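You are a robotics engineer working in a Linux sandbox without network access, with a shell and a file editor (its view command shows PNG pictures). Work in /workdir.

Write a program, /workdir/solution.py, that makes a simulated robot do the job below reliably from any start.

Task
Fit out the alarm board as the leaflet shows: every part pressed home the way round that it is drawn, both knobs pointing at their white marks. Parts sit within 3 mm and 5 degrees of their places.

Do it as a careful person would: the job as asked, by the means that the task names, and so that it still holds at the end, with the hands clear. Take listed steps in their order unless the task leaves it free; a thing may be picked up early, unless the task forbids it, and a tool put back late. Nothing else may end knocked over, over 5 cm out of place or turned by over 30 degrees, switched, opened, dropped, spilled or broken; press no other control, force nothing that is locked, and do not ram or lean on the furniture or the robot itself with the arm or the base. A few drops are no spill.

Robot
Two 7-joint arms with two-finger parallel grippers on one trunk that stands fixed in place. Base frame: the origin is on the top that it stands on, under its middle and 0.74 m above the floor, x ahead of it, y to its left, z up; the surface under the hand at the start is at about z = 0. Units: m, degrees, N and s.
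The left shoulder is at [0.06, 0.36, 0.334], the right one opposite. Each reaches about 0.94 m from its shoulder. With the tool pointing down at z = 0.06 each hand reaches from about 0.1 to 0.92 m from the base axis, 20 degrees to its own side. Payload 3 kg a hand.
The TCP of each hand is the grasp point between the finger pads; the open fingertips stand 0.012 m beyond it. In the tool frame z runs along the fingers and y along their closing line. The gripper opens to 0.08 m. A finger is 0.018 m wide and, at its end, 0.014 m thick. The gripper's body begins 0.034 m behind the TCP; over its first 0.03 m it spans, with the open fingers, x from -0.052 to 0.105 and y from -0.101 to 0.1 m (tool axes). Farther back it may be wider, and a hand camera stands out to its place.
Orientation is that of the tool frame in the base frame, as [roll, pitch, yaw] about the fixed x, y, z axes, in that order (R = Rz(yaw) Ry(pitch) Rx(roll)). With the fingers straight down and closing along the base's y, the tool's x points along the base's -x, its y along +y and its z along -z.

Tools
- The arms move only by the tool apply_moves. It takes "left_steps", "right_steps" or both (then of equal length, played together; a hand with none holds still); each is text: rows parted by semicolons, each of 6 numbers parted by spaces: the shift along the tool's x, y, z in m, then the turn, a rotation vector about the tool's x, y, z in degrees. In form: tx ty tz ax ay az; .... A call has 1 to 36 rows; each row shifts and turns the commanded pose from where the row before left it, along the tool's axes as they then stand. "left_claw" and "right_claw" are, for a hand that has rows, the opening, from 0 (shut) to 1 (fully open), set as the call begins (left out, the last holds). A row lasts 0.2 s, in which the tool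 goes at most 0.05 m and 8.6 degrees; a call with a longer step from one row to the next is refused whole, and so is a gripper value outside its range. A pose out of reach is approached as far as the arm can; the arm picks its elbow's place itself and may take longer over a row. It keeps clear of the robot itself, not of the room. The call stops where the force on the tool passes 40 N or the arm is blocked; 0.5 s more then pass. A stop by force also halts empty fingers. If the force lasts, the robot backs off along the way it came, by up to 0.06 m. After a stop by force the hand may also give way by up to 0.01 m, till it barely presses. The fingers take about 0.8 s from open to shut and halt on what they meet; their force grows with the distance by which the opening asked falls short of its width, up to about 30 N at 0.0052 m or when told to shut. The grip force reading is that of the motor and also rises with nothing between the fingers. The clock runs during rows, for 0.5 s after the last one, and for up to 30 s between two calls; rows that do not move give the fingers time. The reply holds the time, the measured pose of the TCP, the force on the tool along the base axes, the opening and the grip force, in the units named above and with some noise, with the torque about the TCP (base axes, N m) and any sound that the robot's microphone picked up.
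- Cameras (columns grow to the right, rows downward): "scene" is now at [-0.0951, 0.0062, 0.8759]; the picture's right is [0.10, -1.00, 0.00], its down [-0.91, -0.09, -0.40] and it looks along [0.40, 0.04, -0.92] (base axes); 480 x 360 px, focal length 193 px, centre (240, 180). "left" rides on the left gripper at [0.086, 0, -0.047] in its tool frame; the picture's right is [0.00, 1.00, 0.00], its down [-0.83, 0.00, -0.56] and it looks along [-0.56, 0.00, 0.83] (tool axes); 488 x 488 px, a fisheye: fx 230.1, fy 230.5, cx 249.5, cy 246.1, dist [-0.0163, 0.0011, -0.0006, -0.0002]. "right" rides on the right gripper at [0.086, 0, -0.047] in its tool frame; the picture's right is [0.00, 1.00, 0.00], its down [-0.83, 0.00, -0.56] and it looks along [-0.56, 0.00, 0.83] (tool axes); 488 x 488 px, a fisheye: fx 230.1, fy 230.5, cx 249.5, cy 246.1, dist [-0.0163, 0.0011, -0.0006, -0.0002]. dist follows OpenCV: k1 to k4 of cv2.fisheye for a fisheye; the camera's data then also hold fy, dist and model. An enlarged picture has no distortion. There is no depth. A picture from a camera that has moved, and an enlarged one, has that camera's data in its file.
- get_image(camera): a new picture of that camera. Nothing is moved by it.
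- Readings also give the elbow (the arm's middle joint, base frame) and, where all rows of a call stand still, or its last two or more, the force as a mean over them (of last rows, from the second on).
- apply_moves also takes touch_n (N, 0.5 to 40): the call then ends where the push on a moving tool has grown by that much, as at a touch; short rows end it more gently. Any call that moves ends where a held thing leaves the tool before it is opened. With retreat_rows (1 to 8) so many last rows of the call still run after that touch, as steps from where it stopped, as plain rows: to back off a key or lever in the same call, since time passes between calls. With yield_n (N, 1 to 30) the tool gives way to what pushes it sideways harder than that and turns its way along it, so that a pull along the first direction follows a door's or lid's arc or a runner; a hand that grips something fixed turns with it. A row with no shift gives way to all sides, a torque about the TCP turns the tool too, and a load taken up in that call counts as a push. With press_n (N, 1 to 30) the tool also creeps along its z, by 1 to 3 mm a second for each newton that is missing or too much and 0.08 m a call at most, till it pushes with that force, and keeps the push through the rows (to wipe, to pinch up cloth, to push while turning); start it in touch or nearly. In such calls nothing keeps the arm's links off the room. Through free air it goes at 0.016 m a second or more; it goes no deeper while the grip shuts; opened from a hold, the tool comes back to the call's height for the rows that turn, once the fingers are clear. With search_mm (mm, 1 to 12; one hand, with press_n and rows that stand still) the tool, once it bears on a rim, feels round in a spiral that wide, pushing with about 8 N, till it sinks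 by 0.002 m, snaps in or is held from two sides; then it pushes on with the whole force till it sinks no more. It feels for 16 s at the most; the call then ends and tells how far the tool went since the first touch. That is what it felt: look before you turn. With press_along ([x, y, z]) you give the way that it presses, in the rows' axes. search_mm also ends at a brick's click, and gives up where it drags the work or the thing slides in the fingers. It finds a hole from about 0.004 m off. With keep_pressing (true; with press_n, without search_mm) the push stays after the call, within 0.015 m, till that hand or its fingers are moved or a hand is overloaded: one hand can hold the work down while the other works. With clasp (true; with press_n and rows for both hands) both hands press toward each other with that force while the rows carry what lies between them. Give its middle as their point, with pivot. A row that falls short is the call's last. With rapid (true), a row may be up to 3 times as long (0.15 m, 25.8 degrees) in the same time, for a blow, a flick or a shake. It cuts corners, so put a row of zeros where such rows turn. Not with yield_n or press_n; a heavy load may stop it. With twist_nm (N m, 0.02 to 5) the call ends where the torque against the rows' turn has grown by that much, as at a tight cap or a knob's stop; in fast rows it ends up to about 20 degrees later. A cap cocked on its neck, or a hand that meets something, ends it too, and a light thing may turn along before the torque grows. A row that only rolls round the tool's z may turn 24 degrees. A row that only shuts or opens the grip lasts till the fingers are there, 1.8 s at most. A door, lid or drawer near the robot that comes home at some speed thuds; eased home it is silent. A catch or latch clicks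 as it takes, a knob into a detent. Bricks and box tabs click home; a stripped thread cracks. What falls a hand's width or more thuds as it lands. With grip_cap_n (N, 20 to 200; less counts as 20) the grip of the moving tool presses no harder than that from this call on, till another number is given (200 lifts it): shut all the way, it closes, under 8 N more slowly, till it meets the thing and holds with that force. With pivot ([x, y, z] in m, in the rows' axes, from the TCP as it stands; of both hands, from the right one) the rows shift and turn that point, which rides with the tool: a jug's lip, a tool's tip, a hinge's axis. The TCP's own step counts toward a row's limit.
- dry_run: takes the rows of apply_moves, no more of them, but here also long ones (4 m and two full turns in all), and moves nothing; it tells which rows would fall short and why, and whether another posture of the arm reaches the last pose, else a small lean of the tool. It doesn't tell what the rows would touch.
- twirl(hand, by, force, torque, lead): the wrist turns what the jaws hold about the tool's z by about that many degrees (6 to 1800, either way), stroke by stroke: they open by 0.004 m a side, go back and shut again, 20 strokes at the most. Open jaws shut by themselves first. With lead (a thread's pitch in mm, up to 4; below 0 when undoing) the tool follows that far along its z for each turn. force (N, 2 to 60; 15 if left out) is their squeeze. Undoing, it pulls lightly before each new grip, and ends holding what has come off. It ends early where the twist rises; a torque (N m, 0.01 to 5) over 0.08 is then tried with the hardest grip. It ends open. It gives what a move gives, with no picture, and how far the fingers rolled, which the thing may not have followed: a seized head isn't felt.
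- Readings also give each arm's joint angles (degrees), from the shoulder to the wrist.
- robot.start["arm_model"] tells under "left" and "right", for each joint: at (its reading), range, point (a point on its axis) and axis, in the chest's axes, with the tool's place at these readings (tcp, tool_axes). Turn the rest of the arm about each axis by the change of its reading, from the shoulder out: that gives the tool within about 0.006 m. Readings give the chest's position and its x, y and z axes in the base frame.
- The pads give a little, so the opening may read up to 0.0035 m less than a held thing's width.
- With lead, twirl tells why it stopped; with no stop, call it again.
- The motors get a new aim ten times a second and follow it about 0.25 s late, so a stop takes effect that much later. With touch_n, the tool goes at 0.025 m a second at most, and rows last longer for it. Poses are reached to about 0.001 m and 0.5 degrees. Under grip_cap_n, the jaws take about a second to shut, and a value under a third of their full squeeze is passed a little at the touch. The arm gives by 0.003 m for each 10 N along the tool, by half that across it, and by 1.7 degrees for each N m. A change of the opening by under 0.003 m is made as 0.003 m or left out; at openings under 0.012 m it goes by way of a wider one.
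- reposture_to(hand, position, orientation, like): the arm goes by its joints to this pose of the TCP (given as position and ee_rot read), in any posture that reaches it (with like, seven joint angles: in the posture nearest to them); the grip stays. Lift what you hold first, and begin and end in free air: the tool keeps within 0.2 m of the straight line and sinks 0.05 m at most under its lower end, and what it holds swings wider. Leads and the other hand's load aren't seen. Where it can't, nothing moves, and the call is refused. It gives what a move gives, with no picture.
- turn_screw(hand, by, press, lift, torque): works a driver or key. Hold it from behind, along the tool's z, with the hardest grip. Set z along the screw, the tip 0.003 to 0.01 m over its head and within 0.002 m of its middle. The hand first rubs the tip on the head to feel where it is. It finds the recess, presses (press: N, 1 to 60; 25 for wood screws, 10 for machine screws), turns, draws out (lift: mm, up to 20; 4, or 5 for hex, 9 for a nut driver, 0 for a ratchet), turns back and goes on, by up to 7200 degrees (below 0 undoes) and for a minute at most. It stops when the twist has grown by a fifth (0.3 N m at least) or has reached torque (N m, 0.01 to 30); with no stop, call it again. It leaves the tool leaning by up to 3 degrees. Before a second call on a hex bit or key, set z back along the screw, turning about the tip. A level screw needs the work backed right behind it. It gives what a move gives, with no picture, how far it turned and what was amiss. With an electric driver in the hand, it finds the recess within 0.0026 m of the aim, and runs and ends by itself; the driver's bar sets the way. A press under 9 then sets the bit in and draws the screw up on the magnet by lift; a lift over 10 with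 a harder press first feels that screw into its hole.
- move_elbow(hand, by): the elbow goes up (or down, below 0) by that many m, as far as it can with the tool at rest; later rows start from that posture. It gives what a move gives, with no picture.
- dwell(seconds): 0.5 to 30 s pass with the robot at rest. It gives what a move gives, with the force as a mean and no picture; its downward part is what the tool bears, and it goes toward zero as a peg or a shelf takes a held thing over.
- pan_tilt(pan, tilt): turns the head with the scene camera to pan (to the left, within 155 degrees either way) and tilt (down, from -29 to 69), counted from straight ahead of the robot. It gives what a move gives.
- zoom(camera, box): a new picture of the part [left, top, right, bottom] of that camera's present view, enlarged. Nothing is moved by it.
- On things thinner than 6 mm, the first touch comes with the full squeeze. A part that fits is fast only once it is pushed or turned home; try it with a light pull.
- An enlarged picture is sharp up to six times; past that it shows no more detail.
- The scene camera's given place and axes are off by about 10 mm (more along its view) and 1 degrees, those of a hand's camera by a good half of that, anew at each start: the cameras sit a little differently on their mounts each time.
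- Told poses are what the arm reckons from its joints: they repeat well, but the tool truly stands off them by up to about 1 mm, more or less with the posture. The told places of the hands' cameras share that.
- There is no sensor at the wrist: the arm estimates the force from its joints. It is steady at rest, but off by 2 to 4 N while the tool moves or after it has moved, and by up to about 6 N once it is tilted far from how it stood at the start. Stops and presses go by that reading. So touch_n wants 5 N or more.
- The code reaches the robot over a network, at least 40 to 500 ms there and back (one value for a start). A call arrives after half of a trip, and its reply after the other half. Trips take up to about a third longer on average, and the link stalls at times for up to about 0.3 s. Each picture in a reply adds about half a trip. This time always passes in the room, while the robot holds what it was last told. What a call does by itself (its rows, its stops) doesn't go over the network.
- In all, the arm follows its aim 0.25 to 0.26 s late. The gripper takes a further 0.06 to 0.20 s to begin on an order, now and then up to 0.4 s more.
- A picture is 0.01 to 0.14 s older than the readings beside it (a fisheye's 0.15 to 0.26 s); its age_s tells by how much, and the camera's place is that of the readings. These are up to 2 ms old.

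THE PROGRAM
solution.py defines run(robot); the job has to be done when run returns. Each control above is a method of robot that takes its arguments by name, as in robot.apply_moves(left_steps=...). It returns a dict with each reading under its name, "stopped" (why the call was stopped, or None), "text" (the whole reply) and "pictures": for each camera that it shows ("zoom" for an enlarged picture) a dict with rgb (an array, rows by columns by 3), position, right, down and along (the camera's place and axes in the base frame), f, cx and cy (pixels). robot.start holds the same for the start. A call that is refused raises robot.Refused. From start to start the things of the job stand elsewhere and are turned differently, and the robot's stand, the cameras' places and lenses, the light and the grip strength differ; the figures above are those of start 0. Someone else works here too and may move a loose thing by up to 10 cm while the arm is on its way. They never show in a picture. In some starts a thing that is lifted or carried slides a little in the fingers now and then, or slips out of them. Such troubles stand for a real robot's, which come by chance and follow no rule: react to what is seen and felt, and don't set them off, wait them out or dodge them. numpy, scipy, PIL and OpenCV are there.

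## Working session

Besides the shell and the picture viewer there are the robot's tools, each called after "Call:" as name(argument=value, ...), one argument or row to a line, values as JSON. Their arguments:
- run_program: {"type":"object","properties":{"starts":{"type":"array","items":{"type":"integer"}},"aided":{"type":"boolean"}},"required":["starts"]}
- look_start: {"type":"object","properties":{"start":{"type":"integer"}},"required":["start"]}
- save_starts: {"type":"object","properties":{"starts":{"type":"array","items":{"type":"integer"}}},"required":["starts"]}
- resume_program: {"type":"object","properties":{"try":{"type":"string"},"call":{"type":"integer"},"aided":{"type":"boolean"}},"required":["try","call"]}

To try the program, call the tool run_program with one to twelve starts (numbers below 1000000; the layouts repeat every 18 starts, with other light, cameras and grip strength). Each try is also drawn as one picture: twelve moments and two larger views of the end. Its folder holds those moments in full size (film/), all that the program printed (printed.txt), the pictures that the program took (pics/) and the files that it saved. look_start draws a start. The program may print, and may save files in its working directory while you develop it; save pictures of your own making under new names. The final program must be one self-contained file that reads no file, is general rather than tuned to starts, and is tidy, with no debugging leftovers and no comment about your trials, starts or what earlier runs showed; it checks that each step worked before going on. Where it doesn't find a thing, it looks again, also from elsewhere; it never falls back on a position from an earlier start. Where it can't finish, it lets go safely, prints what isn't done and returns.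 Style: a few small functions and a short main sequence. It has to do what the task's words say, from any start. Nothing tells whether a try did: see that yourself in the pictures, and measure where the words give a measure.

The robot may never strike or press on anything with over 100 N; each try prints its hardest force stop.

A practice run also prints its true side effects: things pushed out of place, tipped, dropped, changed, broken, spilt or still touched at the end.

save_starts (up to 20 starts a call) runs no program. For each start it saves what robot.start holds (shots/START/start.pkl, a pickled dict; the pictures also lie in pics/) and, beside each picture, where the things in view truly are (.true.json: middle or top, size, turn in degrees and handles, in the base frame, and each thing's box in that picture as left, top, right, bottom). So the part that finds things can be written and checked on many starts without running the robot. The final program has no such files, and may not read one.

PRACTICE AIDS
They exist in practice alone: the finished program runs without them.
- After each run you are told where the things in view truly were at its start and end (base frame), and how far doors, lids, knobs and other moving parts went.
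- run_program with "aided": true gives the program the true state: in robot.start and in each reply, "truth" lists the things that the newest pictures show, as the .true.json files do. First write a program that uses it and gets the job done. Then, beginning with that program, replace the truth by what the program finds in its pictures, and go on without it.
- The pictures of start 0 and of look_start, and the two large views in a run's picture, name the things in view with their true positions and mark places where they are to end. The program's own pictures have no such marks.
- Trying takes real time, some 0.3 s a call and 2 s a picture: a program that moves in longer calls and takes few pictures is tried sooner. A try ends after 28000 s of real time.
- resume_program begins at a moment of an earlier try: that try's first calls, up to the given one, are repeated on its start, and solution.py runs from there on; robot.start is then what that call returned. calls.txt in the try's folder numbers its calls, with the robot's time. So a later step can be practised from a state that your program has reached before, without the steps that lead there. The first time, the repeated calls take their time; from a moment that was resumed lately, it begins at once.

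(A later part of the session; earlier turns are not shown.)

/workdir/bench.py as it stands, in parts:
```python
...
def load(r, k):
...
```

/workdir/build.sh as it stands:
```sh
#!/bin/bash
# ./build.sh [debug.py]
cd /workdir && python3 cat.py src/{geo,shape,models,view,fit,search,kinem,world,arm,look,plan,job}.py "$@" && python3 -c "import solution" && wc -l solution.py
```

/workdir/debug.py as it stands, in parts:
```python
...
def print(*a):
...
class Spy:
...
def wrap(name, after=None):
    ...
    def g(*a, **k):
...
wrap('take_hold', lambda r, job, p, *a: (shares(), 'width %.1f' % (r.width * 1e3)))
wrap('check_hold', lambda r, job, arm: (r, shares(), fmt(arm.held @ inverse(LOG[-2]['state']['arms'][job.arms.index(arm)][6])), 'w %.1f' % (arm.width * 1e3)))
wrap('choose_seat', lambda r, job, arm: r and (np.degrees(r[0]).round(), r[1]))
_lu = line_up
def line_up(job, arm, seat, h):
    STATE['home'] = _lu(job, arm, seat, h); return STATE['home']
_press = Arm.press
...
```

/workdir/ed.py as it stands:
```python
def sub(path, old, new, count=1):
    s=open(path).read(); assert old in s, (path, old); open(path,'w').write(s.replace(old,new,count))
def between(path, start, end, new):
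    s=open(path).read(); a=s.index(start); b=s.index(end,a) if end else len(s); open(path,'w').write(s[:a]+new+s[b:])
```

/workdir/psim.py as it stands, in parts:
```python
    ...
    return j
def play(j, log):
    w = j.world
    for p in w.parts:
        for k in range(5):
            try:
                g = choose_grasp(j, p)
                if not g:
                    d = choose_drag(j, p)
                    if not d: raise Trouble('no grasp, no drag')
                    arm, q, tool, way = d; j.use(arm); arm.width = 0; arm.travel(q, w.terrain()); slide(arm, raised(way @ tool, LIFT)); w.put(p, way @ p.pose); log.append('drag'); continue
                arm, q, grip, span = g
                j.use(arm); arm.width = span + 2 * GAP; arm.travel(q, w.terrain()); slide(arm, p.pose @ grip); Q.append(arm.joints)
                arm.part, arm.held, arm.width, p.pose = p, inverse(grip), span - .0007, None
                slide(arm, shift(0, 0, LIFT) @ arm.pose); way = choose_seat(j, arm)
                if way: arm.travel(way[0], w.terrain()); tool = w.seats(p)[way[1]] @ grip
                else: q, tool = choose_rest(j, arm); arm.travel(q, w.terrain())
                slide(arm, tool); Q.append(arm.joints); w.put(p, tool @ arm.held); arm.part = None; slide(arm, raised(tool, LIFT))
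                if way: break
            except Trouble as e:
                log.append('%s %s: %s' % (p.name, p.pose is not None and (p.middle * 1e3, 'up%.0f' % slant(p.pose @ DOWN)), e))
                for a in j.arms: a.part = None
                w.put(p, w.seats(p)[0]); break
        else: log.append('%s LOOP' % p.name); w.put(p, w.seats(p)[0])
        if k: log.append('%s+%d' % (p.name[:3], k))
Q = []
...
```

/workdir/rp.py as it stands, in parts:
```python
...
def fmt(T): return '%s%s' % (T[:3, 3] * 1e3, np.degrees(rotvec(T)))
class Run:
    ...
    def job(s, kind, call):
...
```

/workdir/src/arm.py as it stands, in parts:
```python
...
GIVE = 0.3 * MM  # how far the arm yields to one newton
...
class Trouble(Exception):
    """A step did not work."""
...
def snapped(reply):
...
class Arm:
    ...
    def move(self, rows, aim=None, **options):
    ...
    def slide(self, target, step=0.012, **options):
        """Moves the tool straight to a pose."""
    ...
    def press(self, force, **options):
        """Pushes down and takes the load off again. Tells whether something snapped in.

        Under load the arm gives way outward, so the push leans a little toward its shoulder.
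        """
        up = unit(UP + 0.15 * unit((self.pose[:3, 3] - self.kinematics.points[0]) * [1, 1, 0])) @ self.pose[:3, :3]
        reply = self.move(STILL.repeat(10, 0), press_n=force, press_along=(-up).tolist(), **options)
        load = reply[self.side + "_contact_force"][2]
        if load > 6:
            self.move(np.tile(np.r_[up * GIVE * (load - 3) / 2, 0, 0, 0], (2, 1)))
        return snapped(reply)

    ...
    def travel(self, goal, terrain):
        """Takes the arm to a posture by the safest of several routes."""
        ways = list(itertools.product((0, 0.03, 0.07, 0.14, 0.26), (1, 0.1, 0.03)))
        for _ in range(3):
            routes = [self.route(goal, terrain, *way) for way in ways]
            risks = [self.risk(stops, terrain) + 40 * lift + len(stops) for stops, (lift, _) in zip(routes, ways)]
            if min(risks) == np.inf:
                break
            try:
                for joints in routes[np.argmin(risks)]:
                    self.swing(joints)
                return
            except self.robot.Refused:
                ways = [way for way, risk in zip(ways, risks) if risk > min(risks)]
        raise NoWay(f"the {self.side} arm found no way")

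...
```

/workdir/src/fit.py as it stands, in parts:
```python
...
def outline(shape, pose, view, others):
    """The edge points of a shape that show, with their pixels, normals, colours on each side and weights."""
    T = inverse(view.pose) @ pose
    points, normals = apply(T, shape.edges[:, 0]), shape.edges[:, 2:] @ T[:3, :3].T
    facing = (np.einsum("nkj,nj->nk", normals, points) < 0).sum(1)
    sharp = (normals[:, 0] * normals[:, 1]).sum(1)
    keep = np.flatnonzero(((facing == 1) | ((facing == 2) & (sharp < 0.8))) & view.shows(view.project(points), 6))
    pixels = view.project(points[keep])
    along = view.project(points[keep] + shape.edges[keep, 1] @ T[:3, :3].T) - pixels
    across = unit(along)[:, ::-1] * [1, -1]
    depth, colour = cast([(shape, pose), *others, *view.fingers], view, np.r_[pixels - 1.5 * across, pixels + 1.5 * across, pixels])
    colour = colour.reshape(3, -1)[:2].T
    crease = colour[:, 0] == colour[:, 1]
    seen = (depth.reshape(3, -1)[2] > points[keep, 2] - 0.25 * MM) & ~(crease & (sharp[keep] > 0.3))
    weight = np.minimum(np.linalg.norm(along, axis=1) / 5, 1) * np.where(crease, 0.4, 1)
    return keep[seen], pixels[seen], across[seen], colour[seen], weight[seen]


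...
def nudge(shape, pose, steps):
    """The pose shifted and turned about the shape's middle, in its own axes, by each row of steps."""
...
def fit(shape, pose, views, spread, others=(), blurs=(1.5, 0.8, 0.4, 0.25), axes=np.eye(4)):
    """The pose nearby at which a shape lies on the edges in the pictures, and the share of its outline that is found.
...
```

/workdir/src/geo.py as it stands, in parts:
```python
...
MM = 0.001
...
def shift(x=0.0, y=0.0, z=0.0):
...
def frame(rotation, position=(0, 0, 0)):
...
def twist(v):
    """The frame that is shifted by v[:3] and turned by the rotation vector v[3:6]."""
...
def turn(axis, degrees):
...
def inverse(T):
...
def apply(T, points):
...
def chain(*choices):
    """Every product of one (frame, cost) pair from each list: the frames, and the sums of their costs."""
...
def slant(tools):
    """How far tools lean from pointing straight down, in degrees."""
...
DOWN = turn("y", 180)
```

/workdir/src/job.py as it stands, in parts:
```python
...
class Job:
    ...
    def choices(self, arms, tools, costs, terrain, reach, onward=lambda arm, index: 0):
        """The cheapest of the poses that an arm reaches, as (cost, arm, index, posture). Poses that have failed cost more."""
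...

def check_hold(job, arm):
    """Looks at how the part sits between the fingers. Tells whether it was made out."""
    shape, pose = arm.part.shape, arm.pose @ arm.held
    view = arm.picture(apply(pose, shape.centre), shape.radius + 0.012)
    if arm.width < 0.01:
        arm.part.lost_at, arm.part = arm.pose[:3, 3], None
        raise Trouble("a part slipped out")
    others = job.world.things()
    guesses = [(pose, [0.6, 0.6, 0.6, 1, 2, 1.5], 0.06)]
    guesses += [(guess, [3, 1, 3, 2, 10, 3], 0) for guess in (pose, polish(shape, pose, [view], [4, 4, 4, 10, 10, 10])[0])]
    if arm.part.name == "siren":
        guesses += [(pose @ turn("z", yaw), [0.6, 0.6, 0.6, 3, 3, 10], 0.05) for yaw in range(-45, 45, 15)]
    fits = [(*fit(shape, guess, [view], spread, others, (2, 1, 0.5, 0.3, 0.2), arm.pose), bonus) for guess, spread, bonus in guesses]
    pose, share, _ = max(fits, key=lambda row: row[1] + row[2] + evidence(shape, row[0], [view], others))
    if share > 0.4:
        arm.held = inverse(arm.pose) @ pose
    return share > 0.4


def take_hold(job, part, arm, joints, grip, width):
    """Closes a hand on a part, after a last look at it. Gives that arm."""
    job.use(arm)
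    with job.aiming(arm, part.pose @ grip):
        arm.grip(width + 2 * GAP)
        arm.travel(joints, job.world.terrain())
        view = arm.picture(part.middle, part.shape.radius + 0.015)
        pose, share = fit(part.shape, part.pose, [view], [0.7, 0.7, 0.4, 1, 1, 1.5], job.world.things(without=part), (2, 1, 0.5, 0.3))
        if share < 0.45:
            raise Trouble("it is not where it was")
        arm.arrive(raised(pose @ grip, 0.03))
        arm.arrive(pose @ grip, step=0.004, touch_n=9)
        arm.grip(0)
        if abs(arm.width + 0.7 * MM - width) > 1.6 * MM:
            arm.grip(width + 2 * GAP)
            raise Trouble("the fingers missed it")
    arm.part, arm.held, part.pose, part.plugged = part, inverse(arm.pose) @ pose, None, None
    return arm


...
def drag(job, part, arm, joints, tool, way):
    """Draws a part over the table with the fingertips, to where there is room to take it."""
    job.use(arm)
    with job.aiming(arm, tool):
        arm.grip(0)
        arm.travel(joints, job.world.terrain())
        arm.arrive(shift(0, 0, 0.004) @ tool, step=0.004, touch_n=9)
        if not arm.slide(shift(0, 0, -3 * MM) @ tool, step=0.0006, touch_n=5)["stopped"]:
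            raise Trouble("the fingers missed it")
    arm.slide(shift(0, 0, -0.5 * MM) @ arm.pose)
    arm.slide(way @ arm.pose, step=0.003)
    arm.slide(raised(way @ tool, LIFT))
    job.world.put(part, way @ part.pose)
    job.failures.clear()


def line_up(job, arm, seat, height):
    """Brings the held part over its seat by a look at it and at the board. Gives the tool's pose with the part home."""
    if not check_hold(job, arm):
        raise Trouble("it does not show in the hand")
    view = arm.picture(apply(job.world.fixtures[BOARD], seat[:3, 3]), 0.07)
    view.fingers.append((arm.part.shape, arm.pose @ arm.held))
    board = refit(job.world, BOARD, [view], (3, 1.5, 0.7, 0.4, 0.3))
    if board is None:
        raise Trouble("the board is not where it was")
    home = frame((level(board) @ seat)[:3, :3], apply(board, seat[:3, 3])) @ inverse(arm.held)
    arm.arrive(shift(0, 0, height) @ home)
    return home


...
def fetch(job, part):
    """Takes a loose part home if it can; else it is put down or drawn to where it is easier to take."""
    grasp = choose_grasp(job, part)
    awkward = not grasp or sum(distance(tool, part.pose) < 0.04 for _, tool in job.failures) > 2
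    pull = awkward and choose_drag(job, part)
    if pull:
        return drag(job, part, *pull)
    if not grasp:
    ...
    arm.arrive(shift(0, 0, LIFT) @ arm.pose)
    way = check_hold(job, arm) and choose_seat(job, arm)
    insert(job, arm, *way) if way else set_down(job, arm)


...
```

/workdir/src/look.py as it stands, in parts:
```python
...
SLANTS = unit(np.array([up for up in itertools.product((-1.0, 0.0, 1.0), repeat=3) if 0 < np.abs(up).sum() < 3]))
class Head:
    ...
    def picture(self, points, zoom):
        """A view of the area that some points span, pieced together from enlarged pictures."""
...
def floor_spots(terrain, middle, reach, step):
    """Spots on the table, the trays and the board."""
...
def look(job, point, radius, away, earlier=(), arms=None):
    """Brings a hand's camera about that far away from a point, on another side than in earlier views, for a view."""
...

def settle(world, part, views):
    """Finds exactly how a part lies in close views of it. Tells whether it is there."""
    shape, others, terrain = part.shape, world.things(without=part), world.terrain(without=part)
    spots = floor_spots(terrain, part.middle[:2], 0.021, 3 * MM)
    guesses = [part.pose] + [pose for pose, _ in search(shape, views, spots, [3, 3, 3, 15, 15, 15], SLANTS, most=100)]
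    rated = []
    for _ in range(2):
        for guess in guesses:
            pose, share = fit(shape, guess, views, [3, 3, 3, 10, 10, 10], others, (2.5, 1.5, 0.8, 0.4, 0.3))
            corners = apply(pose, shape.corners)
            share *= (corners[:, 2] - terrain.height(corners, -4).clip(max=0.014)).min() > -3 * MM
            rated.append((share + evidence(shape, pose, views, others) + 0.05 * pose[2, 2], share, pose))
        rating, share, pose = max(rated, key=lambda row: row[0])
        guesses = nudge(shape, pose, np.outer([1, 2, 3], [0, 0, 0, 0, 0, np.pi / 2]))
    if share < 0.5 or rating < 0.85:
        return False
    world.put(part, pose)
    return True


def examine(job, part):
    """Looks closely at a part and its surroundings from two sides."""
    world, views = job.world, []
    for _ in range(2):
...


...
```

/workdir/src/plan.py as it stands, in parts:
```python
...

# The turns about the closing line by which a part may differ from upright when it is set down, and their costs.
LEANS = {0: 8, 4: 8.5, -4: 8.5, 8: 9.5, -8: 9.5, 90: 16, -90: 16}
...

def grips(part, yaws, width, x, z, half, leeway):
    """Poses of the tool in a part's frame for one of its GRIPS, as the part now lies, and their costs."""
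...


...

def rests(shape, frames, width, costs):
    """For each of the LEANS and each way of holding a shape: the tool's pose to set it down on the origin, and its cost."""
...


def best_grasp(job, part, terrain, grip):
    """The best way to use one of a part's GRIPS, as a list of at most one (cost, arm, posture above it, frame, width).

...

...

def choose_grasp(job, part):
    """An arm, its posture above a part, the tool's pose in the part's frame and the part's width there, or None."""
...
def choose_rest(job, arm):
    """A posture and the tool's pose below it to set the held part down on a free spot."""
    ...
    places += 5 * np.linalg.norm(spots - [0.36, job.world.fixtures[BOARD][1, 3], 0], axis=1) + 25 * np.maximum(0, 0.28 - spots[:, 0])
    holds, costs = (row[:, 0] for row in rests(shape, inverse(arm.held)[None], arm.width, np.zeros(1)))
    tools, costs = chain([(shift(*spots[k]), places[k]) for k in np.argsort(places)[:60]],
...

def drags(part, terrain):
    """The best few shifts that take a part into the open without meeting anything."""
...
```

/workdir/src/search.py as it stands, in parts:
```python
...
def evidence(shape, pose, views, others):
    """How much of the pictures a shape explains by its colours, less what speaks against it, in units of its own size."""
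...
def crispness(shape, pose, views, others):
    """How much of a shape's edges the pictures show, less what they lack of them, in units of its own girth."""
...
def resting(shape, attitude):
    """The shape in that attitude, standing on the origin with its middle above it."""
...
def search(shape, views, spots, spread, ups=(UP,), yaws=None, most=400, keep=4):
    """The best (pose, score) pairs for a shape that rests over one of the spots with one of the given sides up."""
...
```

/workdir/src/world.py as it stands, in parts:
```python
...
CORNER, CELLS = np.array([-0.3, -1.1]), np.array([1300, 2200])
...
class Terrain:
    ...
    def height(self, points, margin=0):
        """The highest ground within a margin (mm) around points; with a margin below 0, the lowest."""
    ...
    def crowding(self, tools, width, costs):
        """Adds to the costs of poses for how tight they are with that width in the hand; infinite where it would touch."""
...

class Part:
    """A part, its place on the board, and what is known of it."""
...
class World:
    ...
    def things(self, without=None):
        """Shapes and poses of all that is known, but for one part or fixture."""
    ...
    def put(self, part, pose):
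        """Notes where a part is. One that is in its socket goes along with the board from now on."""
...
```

```bash
cd /workdir; python3 - <<'E'
import pickle, numpy as np, itertools
np.set_printoptions(precision=2, suppress=True, linewidth=200)
D=pickle.load(open('tmp/hold0.pkl','rb'))+pickle.load(open('tmp/hold1.pkl','rb'))
print(len(D))
def run(ws,we,wc,pen,cap,use=None,show=False):
    bad=[0,0]; tot=[0,0]; es=[]
    for name,call,part,slip,R in D:
        if use is not None: R=R[[i for i in range(len(R)) if i in use or i>5]]
        sc=ws*R[:,0]+we*R[:,1]+wc*R[:,2]-pen*np.minimum(R[:,3]/cap,1)
        b=R[sc.argmax()]; e=(b[4:]/[2.8,5,6]).max(); best=(R[:,4:]/[2.8,5,6]).max(1).min()
        tot[slip]+=1; bad[slip]+=e>1; es.append(b[4:])
        if show and e>1: print(name,call,part,slip,b,'best possible %.1f'%best, R[(R[:,4:]/[2.8,5,6]).max(1).argmin()])
    return bad,tot,np.mean(es,0)
for ws,we,wc in [(1,1,0),(1,0,0),(0,0,1),(1,0,1),(1,1,1),(1,.5,1),(1,.5,.5),(0,1,1)]:
    for pen,cap in [(0,4),(.1,4),(.2,4),(.3,8),(.4,8),(.5,10)]: print((ws,we,wc),pen,cap,run(ws,we,wc,pen,cap))
E
```

```text
582
(1, 1, 0) 0 4 ([np.int64(23), np.int64(22)], [300, 282], array([1.33, 1.21, 0.69]))
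(1, 1, 0) 0.1 4 ([np.int64(9), np.int64(22)], [300, 282], array([1.32, 1.01, 0.52]))
(1, 1, 0) 0.2 4 ([np.int64(8), np.int64(22)], [300, 282], array([1.31, 0.91, 0.6 ]))
(1, 1, 0) 0.3 8 ([np.int64(10), np.int64(20)], [300, 282], array([1.3 , 1.01, 0.72]))
(1, 1, 0) 0.4 8 ([np.int64(11), np.int64(25)], [300, 282], array([1.32, 1.  , 0.79]))
(1, 1, 0) 0.5 10 ([np.int64(11), np.int64(25)], [300, 282], array([1.32, 1.  , 0.79]))
(1, 0, 0) 0 4 ([np.int64(17), np.int64(22)], [300, 282], array([1.32, 1.15, 0.55]))
(1, 0, 0) 0.1 4 ([np.int64(9), np.int64(24)], [300, 282], array([1.31, 1.05, 0.51]))
(1, 0, 0) 0.2 4 ([np.int64(10), np.int64(26)], [300, 282], array([1.33, 0.95, 0.64]))
(1, 0, 0) 0.3 8 ([np.int64(12), np.int64(28)], [300, 282], array([1.33, 1.06, 0.77]))
(1, 0, 0) 0.4 8 ([np.int64(13), np.int64(30)], [300, 282], array([1.34, 1.12, 0.83]))
(1, 0, 0) 0.5 10 ([np.int64(13), np.int64(30)], [300, 282], array([1.34, 1.12, 0.83]))
(0, 0, 1) 0 4 ([np.int64(34), np.int64(32)], [300, 282], array([1.36, 1.56, 0.85]))
(0, 0, 1) 0.1 4 ([np.int64(22), np.int64(31)], [300, 282], array([1.34, 1.29, 0.69]))
(0, 0, 1) 0.2 4 ([np.int64(17), np.int64(36)], [300, 282], array([1.37, 1.25, 0.77]))
(0, 0, 1) 0.3 8 ([np.int64(24), np.int64(34)], [300, 282], array([1.35, 1.3 , 1.01]))
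(0, 0, 1) 0.4 8 ([np.int64(21), np.int64(44)], [300, 282], array([1.39, 1.47, 0.99]))
(0, 0, 1) 0.5 10 ([np.int64(21), np.int64(44)], [300, 282], array([1.39, 1.47, 0.99]))
(1, 0, 1) 0 4 ([np.int64(27), np.int64(24)], [300, 282], array([1.32, 1.21, 0.61]))
(1, 0, 1) 0.1 4 ([np.int64(20), np.int64(23)], [300, 282], array([1.32, 1.15, 0.53]))
(1, 0, 1) 0.2 4 ([np.int64(16), np.int64(22)], [300, 282], array([1.31, 1.04, 0.6 ]))
(1, 0, 1) 0.3 8 ([np.int64(20), np.int64(22)], [300, 282], array([1.32, 1.16, 0.66]))
(1, 0, 1) 0.4 8 ([np.int64(16), np.int64(19)], [300, 282], array([1.31, 1.03, 0.66]))
(1, 0, 1) 0.5 10 ([np.int64(16), np.int64(19)], [300, 282], array([1.31, 1.03, 0.66]))
(1, 1, 1) 0 4 ([np.int64(26), np.int64(22)], [300, 282], array([1.32, 1.27, 0.57]))
(1, 1, 1) 0.1 4 ([np.int64(22), np.int64(22)], [300, 282], array([1.32, 1.22, 0.54]))
(1, 1, 1) 0.2 4 ([np.int64(16), np.int64(21)], [300, 282], array([1.31, 1.15, 0.52]))
(1, 1, 1) 0.3 8 ([np.int64(20), np.int64(19)], [300, 282], array([1.32, 1.13, 0.66]))
(1, 1, 1) 0.4 8 ([np.int64(18), np.int64(20)], [300, 282], array([1.32, 1.14, 0.65]))
(1, 1, 1) 0.5 10 ([np.int64(18), np.int64(20)], [300, 282], array([1.32, 1.14, 0.65]))
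(1, 0.5, 1) 0 4 ([np.int64(27), np.int64(24)], [300, 282], array([1.32, 1.23, 0.6 ]))
(1, 0.5, 1) 0.1 4 ([np.int64(21), np.int64(22)], [300, 282], array([1.32, 1.17, 0.54]))
(1, 0.5, 1) 0.2 4 ([np.int64(15), np.int64(23)], [300, 282], array([1.32, 1.11, 0.52]))
(1, 0.5, 1) 0.3 8 ([np.int64(21), np.int64(20)], [300, 282], array([1.32, 1.14, 0.66]))
(1, 0.5, 1) 0.4 8 ([np.int64(17), np.int64(21)], [300, 282], array([1.32, 1.12, 0.65]))
(1, 0.5, 1) 0.5 10 ([np.int64(17), np.int64(21)], [300, 282], array([1.32, 1.12, 0.65]))
(1, 0.5, 0.5) 0 4 ([np.int64(24), np.int64(22)], [300, 282], array([1.33, 1.22, 0.54]))
(1, 0.5, 0.5) 0.1 4 ([np.int64(17), np.int64(21)], [300, 282], array([1.33, 1.13, 0.52]))
(1, 0.5, 0.5) 0.2 4 ([np.int64(12), np.int64(22)], [300, 282], array([1.32, 0.99, 0.59]))
(1, 0.5, 0.5) 0.3 8 ([np.int64(16), np.int64(19)], [300, 282], array([1.31, 1.09, 0.64]))
(1, 0.5, 0.5) 0.4 8 ([np.int64(14), np.int64(22)], [300, 282], array([1.32, 1.  , 0.71]))
(1, 0.5, 0.5) 0.5 10 ([np.int64(14), np.int64(22)], [300, 282], array([1.32, 1.  , 0.71]))
(0, 1, 1) 0 4 ([np.int64(30), np.int64(24)], [300, 282], array([1.36, 1.41, 0.82]))
(0, 1, 1) 0.1 4 ([np.int64(24), np.int64(22)], [300, 282], array([1.36, 1.24, 0.72]))
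(0, 1, 1) 0.2 4 ([np.int64(16), np.int64(31)], [300, 282], array([1.37, 1.2 , 0.77]))
(0, 1, 1) 0.3 8 ([np.int64(25), np.int64(28)], [300, 282], array([1.37, 1.21, 0.9 ]))
(0, 1, 1) 0.4 8 ([np.int64(20), np.int64(32)], [300, 282], array([1.37, 1.16, 0.98]))
(0, 1, 1) 0.5 10 ([np.int64(20), np.int64(32)], [300, 282], array([1.37, 1.16, 0.98]))
```

```bash
cd /workdir; cat > t25.py <<'E'
import pickle, numpy as np, itertools
np.set_printoptions(precision=2, suppress=True, linewidth=200)
D=pickle.load(open('tmp/hold0.pkl','rb'))+pickle.load(open('tmp/hold1.pkl','rb'))
def run(ws,we,wc,pen,cap,use=None,show=False):
    bad=[0,0]; tot=[0,0]; es=[]
    for name,call,part,slip,R in D:
        if use is not None: R=R[[i for i in range(len(R)) if i in use or i>5]]
        sc=ws*R[:,0]+we*R[:,1]+wc*R[:,2]-pen*np.minimum(R[:,3]/cap,1)
        b=R[sc.argmax()]; e=(b[4:]/[2.8,5,6]).max(); best=(R[:,4:]/[2.8,5,6]).max(1).min()
        tot[slip]+=1; bad[slip]+=int(e>1); es.append(b[4:])
        if show and e>1: print(name,call,part,slip,b, R[(R[:,4:]/[2.8,5,6]).max(1).argmin()] if best<1 else 'none')
    return bad,tot,np.mean(es,0)
E
python3 - <<'E'
from t25 import *
run(1,1,0,.17,3,show=True)
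for use in [(0,2,3),(0,1,2,3),(0,2,3,4,5),(0,2,4,5),(1,2,3),(0,3,4,5)]:
  for pen,cap in [(.15,2),(.17,3),(.2,3),(.2,4)]: print(use,pen,cap,run(1,1,0,pen,cap,use))
E
```

```text
015_start1 182 relay 1 [0.81 0.72 0.13 0.93 0.87 7.25 0.  ] [0.79 0.7  0.12 2.2  0.55 0.03 0.  ]
015_start2 171 controller 1 [0.65 0.41 0.56 1.82 4.01 0.2  0.28] [0.7  0.39 0.65 3.79 1.75 0.44 0.06]
015_start2 180 controller 1 [0.51 0.35 0.2  6.97 8.84 4.12 1.49] none
015_start2 241 relay 0 [ 0.96  0.76  0.16  0.61  3.32 12.65  0.6 ] [0.88 0.8  0.14 3.8  2.03 0.19 0.39]
015_start2 1068 green key 1 [ 0.79  0.9   0.19  3.99  2.88 14.29  0.02] [0.82 0.86 0.18 4.28 1.62 1.99 0.33]
020_start1 219 relay 1 [ 0.94  0.58 -0.08  7.41  3.4   7.52  0.77] [0.72 0.66 0.2  1.78 1.26 0.16 0.49]
020_start1 287 siren 0 [ 0.85  1.36  0.2   0.77  0.64  0.72 44.59] [0.95 1.37 0.26 8.32 0.67 0.54 0.48]
020_start1 318 siren 0 [ 0.98  1.32  0.26  0.4   0.73  0.69 35.28] [0.96 1.32 0.25 5.56 0.74 0.61 4.8 ]
020_start1 504 motion sensor 1 [0.79 0.25 0.4  0.76 3.81 0.66 0.48] [0.84 0.29 0.42 2.92 1.7  0.21 0.18]
020_start1 594 terminal block 0 [0.89 0.64 0.59 1.57 1.45 5.29 0.  ] [0.73 0.65 0.34 1.89 1.02 2.38 0.  ]
020_start1 594 terminal block 1 [0.9  0.65 0.6  4.96 1.5  5.25 0.  ] [0.79 0.64 0.33 4.92 0.97 2.38 0.  ]
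020_start12 183 relay 1 [0.98 0.77 0.22 4.43 2.03 6.95 0.  ] [0.86 0.75 0.19 1.47 0.96 1.25 0.  ]
020_start12 926 yellow key 1 [ 0.88  0.65 -0.01  0.58  2.89  2.98  0.58] [0.82 0.68 0.13 1.15 1.3  0.81 0.22]
020_start12 977 green key 1 [ 0.92  0.67  0.24  3.66  2.99 34.35  0.15] [0.87 0.66 0.2  2.87 0.93 0.39 0.31]
020_start12 993 green key 0 [ 0.81  0.83  0.05  1.78  5.45 22.15  0.58] none
020_start17 196 relay 1 [ 0.95  0.76  0.18  6.29  3.36 12.17  0.  ] [0.77 0.74 0.1  4.14 1.16 0.35 0.  ]
020_start2 132 memory chip 1 [0.93 0.52 0.26 2.11 3.26 0.58 0.95] [0.95 0.52 0.29 2.83 1.76 0.71 0.59]
015_start2 138 memory chip 1 [0.74 0.55 0.18 2.43 5.71 2.29 1.18] none
020_start1 183 relay 1 [0.81 0.52 0.34 9.4  6.39 1.78 0.  ] [0.75 0.58 0.36 5.95 1.88 3.21 0.  ]
020_start1 213 relay 1 [0.96 0.73 0.37 5.42 2.51 9.22 0.  ] none
020_start1 307 siren 0 [ 0.99  1.31  0.26  0.29  1.14  0.7  35.67] [0.99 1.3  0.26 5.58 1.15 0.48 4.87]
020_start1 599 terminal block 1 [0.89 0.66 0.48 5.38 4.86 2.98 0.13] [ 0.11  0.28 -0.5   0.62  1.35  2.31  0.11]
020_start12 134 controller 1 [0.59 0.39 0.55 1.44 5.11 0.98 0.76] [0.56 0.38 0.59 2.97 1.46 2.45 1.48]
020_start12 932 yellow key 1 [ 0.89  0.67  0.13  5.81  2.85 18.09  0.41] none
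020_start12 1003 green key 0 [ 0.79  0.88  0.12  0.26  5.69 22.85  0.65] none
020_start17 159 controller 1 [0.7  0.39 0.6  1.65 5.05 0.82 0.06] [0.74 0.4  0.75 4.63 1.58 0.19 0.61]
020_start17 735 red key 1 [0.98 0.93 0.25 3.75 0.58 6.25 0.12] [0.97 0.92 0.23 3.97 0.66 0.13 0.1 ]
020_start2 98 memory chip 1 [ 0.64  0.42  0.09  0.27  5.26 18.42  0.18] none
020_start2 137 memory chip 1 [0.81 0.53 0.19 2.03 3.72 1.11 0.92] none
020_start2 750 red key 1 [0.93 0.95 0.27 0.85 3.17 3.4  0.98] [0.95 0.96 0.18 2.11 1.36 0.06 0.22]
(0, 2, 3) 0.15 2 ([7, 32], [300, 282], array([1.4 , 1.12, 0.62]))
(0, 2, 3) 0.17 3 ([6, 33], [300, 282], array([1.39, 1.11, 0.62]))
(0, 2, 3) 0.2 3 ([7, 34], [300, 282], array([1.39, 1.11, 0.63]))
(0, 2, 3) 0.2 4 ([7, 35], [300, 282], array([1.39, 1.12, 0.63]))
(0, 1, 2, 3) 0.15 2 ([7, 32], [300, 282], array([1.4 , 1.12, 0.61]))
(0, 1, 2, 3) 0.17 3 ([6, 33], [300, 282], array([1.39, 1.1 , 0.61]))
(0, 1, 2, 3) 0.2 3 ([7, 33], [300, 282], array([1.39, 1.1 , 0.62]))
(0, 1, 2, 3) 0.2 4 ([7, 34], [300, 282], array([1.4 , 1.11, 0.62]))
(0, 2, 3, 4, 5) 0.15 2 ([6, 22], [300, 282], array([1.3 , 0.99, 0.51]))
(0, 2, 3, 4, 5) 0.17 3 ([7, 24], [300, 282], array([1.31, 0.99, 0.59]))
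(0, 2, 3, 4, 5) 0.2 3 ([8, 25], [300, 282], array([1.31, 0.99, 0.6 ]))
(0, 2, 3, 4, 5) 0.2 4 ([8, 23], [300, 282], array([1.31, 0.92, 0.61]))
(0, 2, 4, 5) 0.15 2 ([6, 22], [300, 282], array([1.29, 1.03, 0.48]))
(0, 2, 4, 5) 0.17 3 ([7, 23], [300, 282], array([1.3 , 1.02, 0.56]))
(0, 2, 4, 5) 0.2 3 ([8, 24], [300, 282], array([1.3 , 1.03, 0.57]))
(0, 2, 4, 5) 0.2 4 ([8, 23], [300, 282], array([1.3 , 0.99, 0.58]))
(1, 2, 3) 0.15 2 ([7, 31], [300, 282], array([1.4 , 1.12, 0.61]))
(1, 2, 3) 0.17 3 ([7, 32], [300, 282], array([1.39, 1.11, 0.61]))
(1, 2, 3) 0.2 3 ([8, 33], [300, 282], array([1.4 , 1.11, 0.62]))
(1, 2, 3) 0.2 4 ([8, 34], [300, 282], array([1.4 , 1.12, 0.62]))
(0, 3, 4, 5) 0.15 2 ([6, 26], [300, 282], array([1.3 , 1.05, 0.53]))
(0, 3, 4, 5) 0.17 3 ([7, 28], [300, 282], array([1.31, 1.04, 0.61]))
(0, 3, 4, 5) 0.2 3 ([8, 29], [300, 282], array([1.32, 1.05, 0.62]))
(0, 3, 4, 5) 0.2 4 ([8, 27], [300, 282], array([1.31, 0.98, 0.63]))
```

```bash
cd /workdir; cp tmp/hold0.pkl tmp/holdA0.pkl; cp tmp/hold1.pkl tmp/holdA1.pkl; python3 - <<'E'
from ed import *
sub('src/fit.py','(sharp[keep] > 0.3)','(sharp[keep] > 0.75)')
E
(python3 t24.py 0 &) ; python3 t24.py 1; sleep 12;  python3 - <<'E'
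from t25 import *
for use in [(0,2,4,5),(0,2,3,4,5)]:
 for w in [(1,1,0),(1,1,.5),(1,1,1)]:
  for pen,cap in [(.12,2),(.15,2),(.2,3)]: print(use,w,pen,cap,run(*w,pen,cap,use))
run(1,1,0,.15,2,(0,2,4,5),show=True)
E
```

```text
(0, 2, 4, 5) (1, 1, 0) 0.12 2 ([6, 15], [300, 282], array([1.27, 0.85, 0.48]))
(0, 2, 4, 5) (1, 1, 0) 0.15 2 ([5, 15], [300, 282], array([1.26, 0.84, 0.48]))
(0, 2, 4, 5) (1, 1, 0) 0.2 3 ([6, 19], [300, 282], array([1.28, 0.89, 0.49]))
(0, 2, 4, 5) (1, 1, 0.5) 0.12 2 ([11, 15], [300, 282], array([1.28, 0.93, 0.49]))
(0, 2, 4, 5) (1, 1, 0.5) 0.15 2 ([9, 15], [300, 282], array([1.27, 0.88, 0.49]))
(0, 2, 4, 5) (1, 1, 0.5) 0.2 3 ([9, 17], [300, 282], array([1.28, 0.85, 0.54]))
(0, 2, 4, 5) (1, 1, 1) 0.12 2 ([13, 15], [300, 282], array([1.28, 0.88, 0.54]))
(0, 2, 4, 5) (1, 1, 1) 0.15 2 ([12, 15], [300, 282], array([1.28, 0.89, 0.54]))
(0, 2, 4, 5) (1, 1, 1) 0.2 3 ([12, 15], [300, 282], array([1.28, 0.88, 0.54]))
(0, 2, 3, 4, 5) (1, 1, 0) 0.12 2 ([7, 14], [300, 282], array([1.26, 0.85, 0.51]))
(0, 2, 3, 4, 5) (1, 1, 0) 0.15 2 ([6, 14], [300, 282], array([1.26, 0.84, 0.5 ]))
(0, 2, 3, 4, 5) (1, 1, 0) 0.2 3 ([7, 18], [300, 282], array([1.28, 0.89, 0.51]))
(0, 2, 3, 4, 5) (1, 1, 0.5) 0.12 2 ([12, 13], [300, 282], array([1.28, 0.87, 0.5 ]))
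(0, 2, 3, 4, 5) (1, 1, 0.5) 0.15 2 ([11, 13], [300, 282], array([1.28, 0.85, 0.51]))
(0, 2, 3, 4, 5) (1, 1, 0.5) 0.2 3 ([10, 15], [300, 282], array([1.28, 0.8 , 0.55]))
(0, 2, 3, 4, 5) (1, 1, 1) 0.12 2 ([16, 14], [300, 282], array([1.29, 0.87, 0.56]))
(0, 2, 3, 4, 5) (1, 1, 1) 0.15 2 ([16, 14], [300, 282], array([1.29, 0.87, 0.56]))
(0, 2, 3, 4, 5) (1, 1, 1) 0.2 3 ([14, 15], [300, 282], array([1.28, 0.86, 0.56]))
015_start1 182 relay 1 [0.81 0.72 0.18 0.94 0.86 7.08 0.  ] [0.78 0.7  0.19 2.11 0.61 0.27 0.  ]
015_start2 241 relay 0 [ 0.95  0.77  0.21  0.47  3.18 12.69  0.58] [0.76 0.82 0.26 3.26 1.75 2.26 0.46]
015_start2 643 knob 1 [0.89 1.28 0.47 2.49 2.81 0.2  1.5 ] none
020_start1 318 siren 0 [ 0.98  1.32  0.38  0.39  0.68  0.55 35.31] [0.98 1.32 0.41 5.9  0.69 0.46 2.89]
020_start1 594 terminal block 1 [0.9  0.64 0.65 5.02 1.47 5.2  0.  ] [0.79 0.65 0.42 4.84 1.   2.52 0.  ]
020_start12 183 relay 1 [0.97 0.77 0.22 4.3  1.94 6.09 0.  ] [0.87 0.75 0.26 1.59 0.88 1.03 0.  ]
020_start12 926 yellow key 1 [ 0.91  0.65  0.38  2.16  3.46 13.07  0.55] [0.82 0.7  0.21 1.85 0.56 0.15 0.21]
020_start12 937 yellow key 1 [ 0.86  0.8  -0.02  4.7   3.35 30.6   0.18] [0.88 0.78 0.3  3.53 0.81 0.13 0.32]
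020_start12 993 green key 0 [0.87 0.65 0.23 5.23 3.51 2.93 0.77] none
015_start2 138 memory chip 1 [0.77 0.53 0.37 3.96 3.03 0.25 0.31] none
020_start1 213 relay 1 [0.95 0.74 0.33 5.36 2.52 9.54 0.  ] none
020_start1 307 siren 0 [ 0.99  1.31  0.34  0.33  1.09  0.48 35.82] [0.99 1.3  0.35 5.55 1.1  0.35 5.04]
020_start1 599 terminal block 1 [0.91 0.64 0.24 5.23 4.77 0.58 0.06] [ 0.11  0.27 -0.78  0.6   1.36  2.36  0.11]
020_start12 134 controller 1 [0.6  0.39 0.47 1.44 5.11 0.96 0.73] [0.56 0.37 0.54 3.08 1.34 2.48 1.43]
020_start12 190 relay 1 [0.89 0.68 0.34 6.18 3.14 5.5  0.02] [0.67 0.7  0.25 2.38 0.62 3.96 0.22]
020_start12 932 yellow key 1 [ 0.87  0.71 -0.08  4.42  1.07 32.39  0.54] none
020_start12 1003 green key 0 [ 0.78  0.87 -0.03  0.41  5.77 22.39  0.81] none
020_start2 98 memory chip 1 [ 0.62  0.41  0.18  0.4   5.3  18.46  0.21] [0.57 0.48 0.25 7.36 2.66 1.52 0.98]
020_start2 137 memory chip 1 [0.8  0.53 0.31 2.1  3.37 1.48 0.82] none
020_start2 721 red key 1 [ 0.57  0.63 -0.28  3.21  2.92 15.79  2.38] none
```

```bash
cd /workdir; python3 - <<'E'
from ed import *
between('src/look.py','def settle(','def examine','''def settle(world, part, views):
    """Finds exactly how a part lies in close views of it. Tells whether it is there."""
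    shape, others, terrain = part.shape, world.things(without=part), world.terrain(without=part)
    pose, rated = part.pose, []
    for step in range(3):
        if step < 2:
            spots = floor_spots(terrain, apply(pose, shape.centre)[:2], 0.021, 3 * MM)
            guesses = [pose] + [guess for guess, _ in search(shape, views, spots, [3, 3, 3, 15, 15, 15], SLANTS, most=100)]
        else:
            guesses = nudge(shape, pose, np.radians([[0, 0, 0, 0, 0, yaw] for yaw in (90, 180, 270)] + [[0, 0, 0, 180, 0, 0]]))
        for guess in guesses:
            pose, share = fit(shape, guess, views, [3, 3, 3, 10, 10, 10], others, (2.5, 1.5, 0.8, 0.4, 0.3))
            corners = apply(pose, shape.corners)
            share *= (corners[:, 2] - terrain.height(corners, -4).clip(max=0.014)).min() > -3 * MM
            rating = share + evidence(shape, pose, views, others)
            rated.append((rating + crispness(shape, pose, views, others) + 0.05 * pose[2, 2], share > 0.5 and rating > 0.8, pose))
        _, found, pose = max(rated, key=lambda row: row[0])
    if found:
        world.put(part, pose)
    return found


''')
between('src/job.py','def check_hold','def take_hold','''def check_hold(job, arm, trust=0.15):
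    """Looks at how the part sits between the fingers, with that much trust that it has not slid. Tells whether it is seen."""
    shape, others = arm.part.shape, job.world.things()
    view = arm.picture(apply(arm.pose @ arm.held, shape.centre), shape.radius + 0.012)
    if arm.width < 0.01:
        arm.part.lost_at, arm.part = arm.pose[:3, 3], None
        raise Trouble("a part slipped out")
    before, pads = arm.pose @ arm.held, arm.pose @ shift(0, 0, 0.008)
    guesses = [(pads @ turn("y", swing) @ inverse(pads) @ before, [3, 1, 3, 2, 10, 3]) for swing in (0, -15, 15)]
    if arm.part.name == "siren":
        guesses += [(before @ turn("z", yaw), [0.6, 0.6, 0.6, 3, 3, 10]) for yaw in range(-45, 45, 15)]
    fits = [fit(shape, guess, [view], spread, others, (2, 1, 0.5, 0.3, 0.2), arm.pose) for guess, spread in guesses]
    fits.append(fit(shape, before, [view], [0.6, 0.6, 0.6, 1, 2, 1.5], others, (0.6, 0.3, 0.2), arm.pose))

    def rating(pose, share):
        slid = np.linalg.norm(apply(pose, shape.corners) - apply(before, shape.corners), axis=1).mean()
        return share + evidence(shape, pose, [view], others) - trust * min(slid / (2 * MM), 1)
    pose, share = max(fits, key=lambda pair: rating(*pair))
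    if share > 0.4:
        arm.held = inverse(arm.pose) @ pose
    return share > 0.4


''')
E
(timeout 570 python3 bench.py settle 020_start17 019 015_start1 020_start1 > tmp/s.txt 2>&1 &) ; timeout 570 python3 bench.py settle 014 015_start2 020_start12 020_start2; cat tmp/s.txt
```

```text
020_start12 295 818 red key True off 3 [0.9 7.6 1.5] true tilt 0
140 failed 0 median [0.9 0.3 0.1] 90% [1.4 0.8 0.7] 546s
020_start17 361 1131 yellow key FOUND but no truth
020_start17 413 1316 yellow key FOUND but no truth
020_start17 467 1516 green key FOUND but no truth
020_start17 476 1550 green key FOUND but no truth
020_start17 485 1584 green key FOUND but no truth
020_start17 497 1639 green key FOUND but no truth
020_start17 501 1661 green key FOUND but no truth
020_start17 505 1683 green key FOUND but no truth
020_start17 509 1703 green key FOUND but no truth
020_start17 513 1723 green key FOUND but no truth
020_start17 524 1752 green key FOUND but no truth
020_start17 540 1801 knob FOUND but no truth
020_start17 544 1811 knob FOUND but no truth
77 failed 0 median [0.9 0.3 0.2] 90% [1.5 0.8 1. ] 339s
```

```bash
cd /workdir; python3 - <<'E'
from ed import *
p='src/plan.py'
between(p,'# The turns about the closing line','def grips','''LEANS = np.arange(-112, 113, 4)  # by how much a part may be turned from upright, about the closing line, when it is set down


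''')
between(p,'def rests(','def best_grasp','''def rests(shape, frames, width, costs, drop=0.0):
    """For each of the LEANS and each way of holding a shape: the tool's pose to set it down on the origin, and its cost.

    The part will tip on till its middle is lowest. It should not tip far, and it should end as upright as can be.
    """
    poses = np.tile(np.eye(4), (len(LEANS), len(frames), 1, 1))
    for row, lean in zip(poses, LEANS):
        row[:, :3, :3] = Rotation.from_rotvec(np.radians(lean) * frames[:, :3, 1]).as_matrix()
        row[:, :2, 3], row[:, 2, 3] = -row[:, :2, :3] @ shape.centre, drop - (row[:, 2, :3] @ shape.corners.T).min(1)
    heights = np.pad(poses[..., 2, :] @ np.r_[shape.centre, 1], ((1, 1), (0, 0)), constant_values=1)
    ends = np.arange(len(LEANS))[:, None] + np.argmin([heights[:-2], heights[1:-1], heights[2:]], 0) - 1
    for _ in range(5):
        ends = np.take_along_axis(ends, ends, 0)
    costs = costs + 8 + ndimage.maximum_filter1d(np.abs(LEANS[ends]), 3, 0) / 11 + np.abs(LEANS[ends] - LEANS[:, None]) / 6
    tools = poses @ frames
    return tools, np.array([FLAT.crowding(row, width, cost + slant(row) / 60) for row, cost in zip(tools, costs)])


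''')
between(p,'    holds, costs = (row[:, 0] for row in rests','def drags','''    for drop in (0, 0.005, 0.012):
        holds, costs = (row[:, 0] for row in rests(shape, inverse(arm.held)[None], arm.width, np.zeros(1), drop))
        tools, costs = chain([(shift(*spots[k]), places[k]) for k in np.argsort(places)[:60]],
                             [(turn("z", yaw), 0) for yaw in range(0, 360, 24)], [(holds[k], costs[k]) for k in np.argsort(costs)[:4]])
        costs = terrain.crowding(tools, arm.width, costs + 3 * (tools @ arm.held)[:, 0, 2] ** 2)
        for _, _, k, joints in job.choices([arm], tools, costs, terrain, Arm.reach_down):
            return joints, tools[k]
    raise Trouble("there is no free spot for it")


''')
sub('src/world.py','''class Part:''','''class Flat(Terrain):
    """A table with nothing on it."""

    def clearance(self, tools, points, margins):
        corners = points[ConvexHull(points).vertices]
        return np.tile((tools[:, 2, :3] @ corners.T).min(1) + tools[:, 2, 3], (len(margins), 1))


FLAT = Flat(np.zeros(CELLS, np.float32), [])


class Part:''')
p='src/job.py'
sub(p,'''        if not arm.slide(shift(0, 0, -3 * MM) @ tool, step=0.0006, touch_n=5)["stopped"]:
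            raise Trouble("the fingers missed it")
    arm.slide(shift(0, 0, -0.5 * MM) @ arm.pose)
    arm.slide(way @ arm.pose, step=0.003)
''','''        if not arm.slide(shift(0, 0, -3 * MM) @ tool, step=0.0006, touch_n=5)["stopped"]:
            raise Trouble("the fingers missed it")
    arm.slide(way @ arm.pose, step=0.002, press_n=6, press_along=(-tool[2, :3]).tolist())
''')
sub(p,'way = check_hold(job, arm) and','way = check_hold(job, arm, 0.05) and')
sub(p,'def line_up(job, arm, seat, height):','def line_up(job, arm, seat, height, trust=0.15):')
sub(p,'''    if not check_hold(job, arm):
        raise''','''    if not check_hold(job, arm, trust):
        raise''')
sub(p,'''        for _ in range(3):
            home = line_up(job, arm, seat, 0.011)''','''        for trust in (0.15, 0.05, 0.05):
            home = line_up(job, arm, seat, 0.011, trust)''')
sub('src/arm.py','''        if load > 6:
            self.move(np.tile(np.r_[up * GIVE * (load - 3) / 2, 0, 0, 0], (2, 1)))
        return snapped(reply)''','''        after = self.move(np.tile(np.r_[up * GIVE * (load - 3) / 2, 0, 0, 0], (2, 1))) if load > 6 else reply
        return snapped(reply) or snapped(after)''')
sub('debug.py',"wrap('check_hold', lambda r, job, arm: ","wrap('check_hold', lambda r, job, arm, *a: ")
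sub('debug.py',"""def line_up(job, arm, seat, h):
    STATE['home'] = _lu(job, arm, seat, h)""","""def line_up(*a):
    STATE['home'] = _lu(*a)""")
sub('psim.py',"slide(arm, tool); Q.append(arm.joints); w.put(p, tool @ arm.held);","slide(arm, tool); Q.append(arm.joints); w.put(p, tool @ arm.held if way else fall(p, tool @ arm.held, tool));")
sub('psim.py',"def play(j, log):","""def fall(p, T, tool):
    z = apply(T, p.shape.corners)[:, 2].min(); mid = apply(T, p.shape.centre); A = frame(T[:3, :3]); h = lambda A: -apply(A, p.shape.corners - p.shape.centre)[:, 2].min()
    for _ in range(200): A = min([A] + [twist(np.r_[0, 0, 0, s * .01 * tool[:3, 1]]) @ A for s in (-1, 1)], key=h)
    return shift(*mid[:2], z) @ resting(p.shape, A)
def play(j, log):""")
E
./build.sh debug.py; python3 - <<'E'
from rp import *
import time
r=Run('020_start12')
for call in (354,):
    j,p=r.job('choose_grasp',call); t=time.time(); g=choose_grasp(j,p); print(time.time()-t, g[0].side, slant(p.pose@g[2]), g[3])
    arm=g[0]; arm.part=p; arm.held=inverse(g[2]); arm.width=g[3]; arm.pose=p.pose@g[2]; p.pose=None
    q,T=choose_rest(j,arm); print(slant(T), slant(T@arm.held@DOWN))
j,p=r.job('choose_rest',1012); q,T=choose_rest(j,j.active); print(fmt(T), slant(T))
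r=Run('020_start17')
j,p=r.job('choose_grasp',1027); p.pose=p.pose@shift(0,0,.012)@turn('x',180); g=choose_grasp(j,p); print(g[0].side, slant(p.pose@g[2]))
arm=g[0]; arm.part=p; arm.held=inverse(g[2]); arm.width=g[3]; arm.pose=p.pose@g[2]; p.pose=None
q,T=choose_rest(j,arm); print(slant(T), slant(T@arm.held@DOWN))
E
(timeout 570 python3 psim.py 4 5 > tmp/p2.txt &); timeout 570 python3 psim.py 0 2; cat tmp/p2.txt
```

```text
1708 solution.py
0.643944501876831 right 29.298052964637545 0.033
19.999999999999993 51.99999999999999
[390.36 -55.26  16.59][ -97.66 -111.58  -35.11] 38.191695358103985
left 15.98141739172007
51.999999999999986 112.0
2 start2 69s rel+1; ter+1; red+1
2 start3 46s rel+1; ter+1
2 start6 52s rel+2; ter+1; red+1
2 start8 74s rel+1; yel+1
2 start9 55s rel+1; ter+1
2 start11 76s con+2; rel+1; ter+1
2 start12 62s rel+1; smo+2; drag; yel+1
2 start15 65s rel+2; ter+1; kno+1
2 start16 65s rel+1; ter+1
5 start2 54s rel+1; ter+1; knob (([ 83., 180.,   8.]), 'up0'): the right arm found no way
5 start3 46s rel+1; ter+1; knob (([132., 273.,   8.]), 'up0'): no grasp, no drag
5 start6 56s rel+2; ter+1; red+1
5 start8 64s rel+1; yel+1
5 start9 64s rel+1; ter+1
5 start11 75s rel+1; smoke sensor LOOP; smo+4; ter+1
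5 start12 63s rel+1; drag; drag; drag; drag; drag; smoke sensor LOOP; smo+4; drag; yel+1
5 start15 79s controller LOOP; con+4; relay LOOP; rel+4; ter+1; kno+1
5 start16 60s rel+1; ter+1
```

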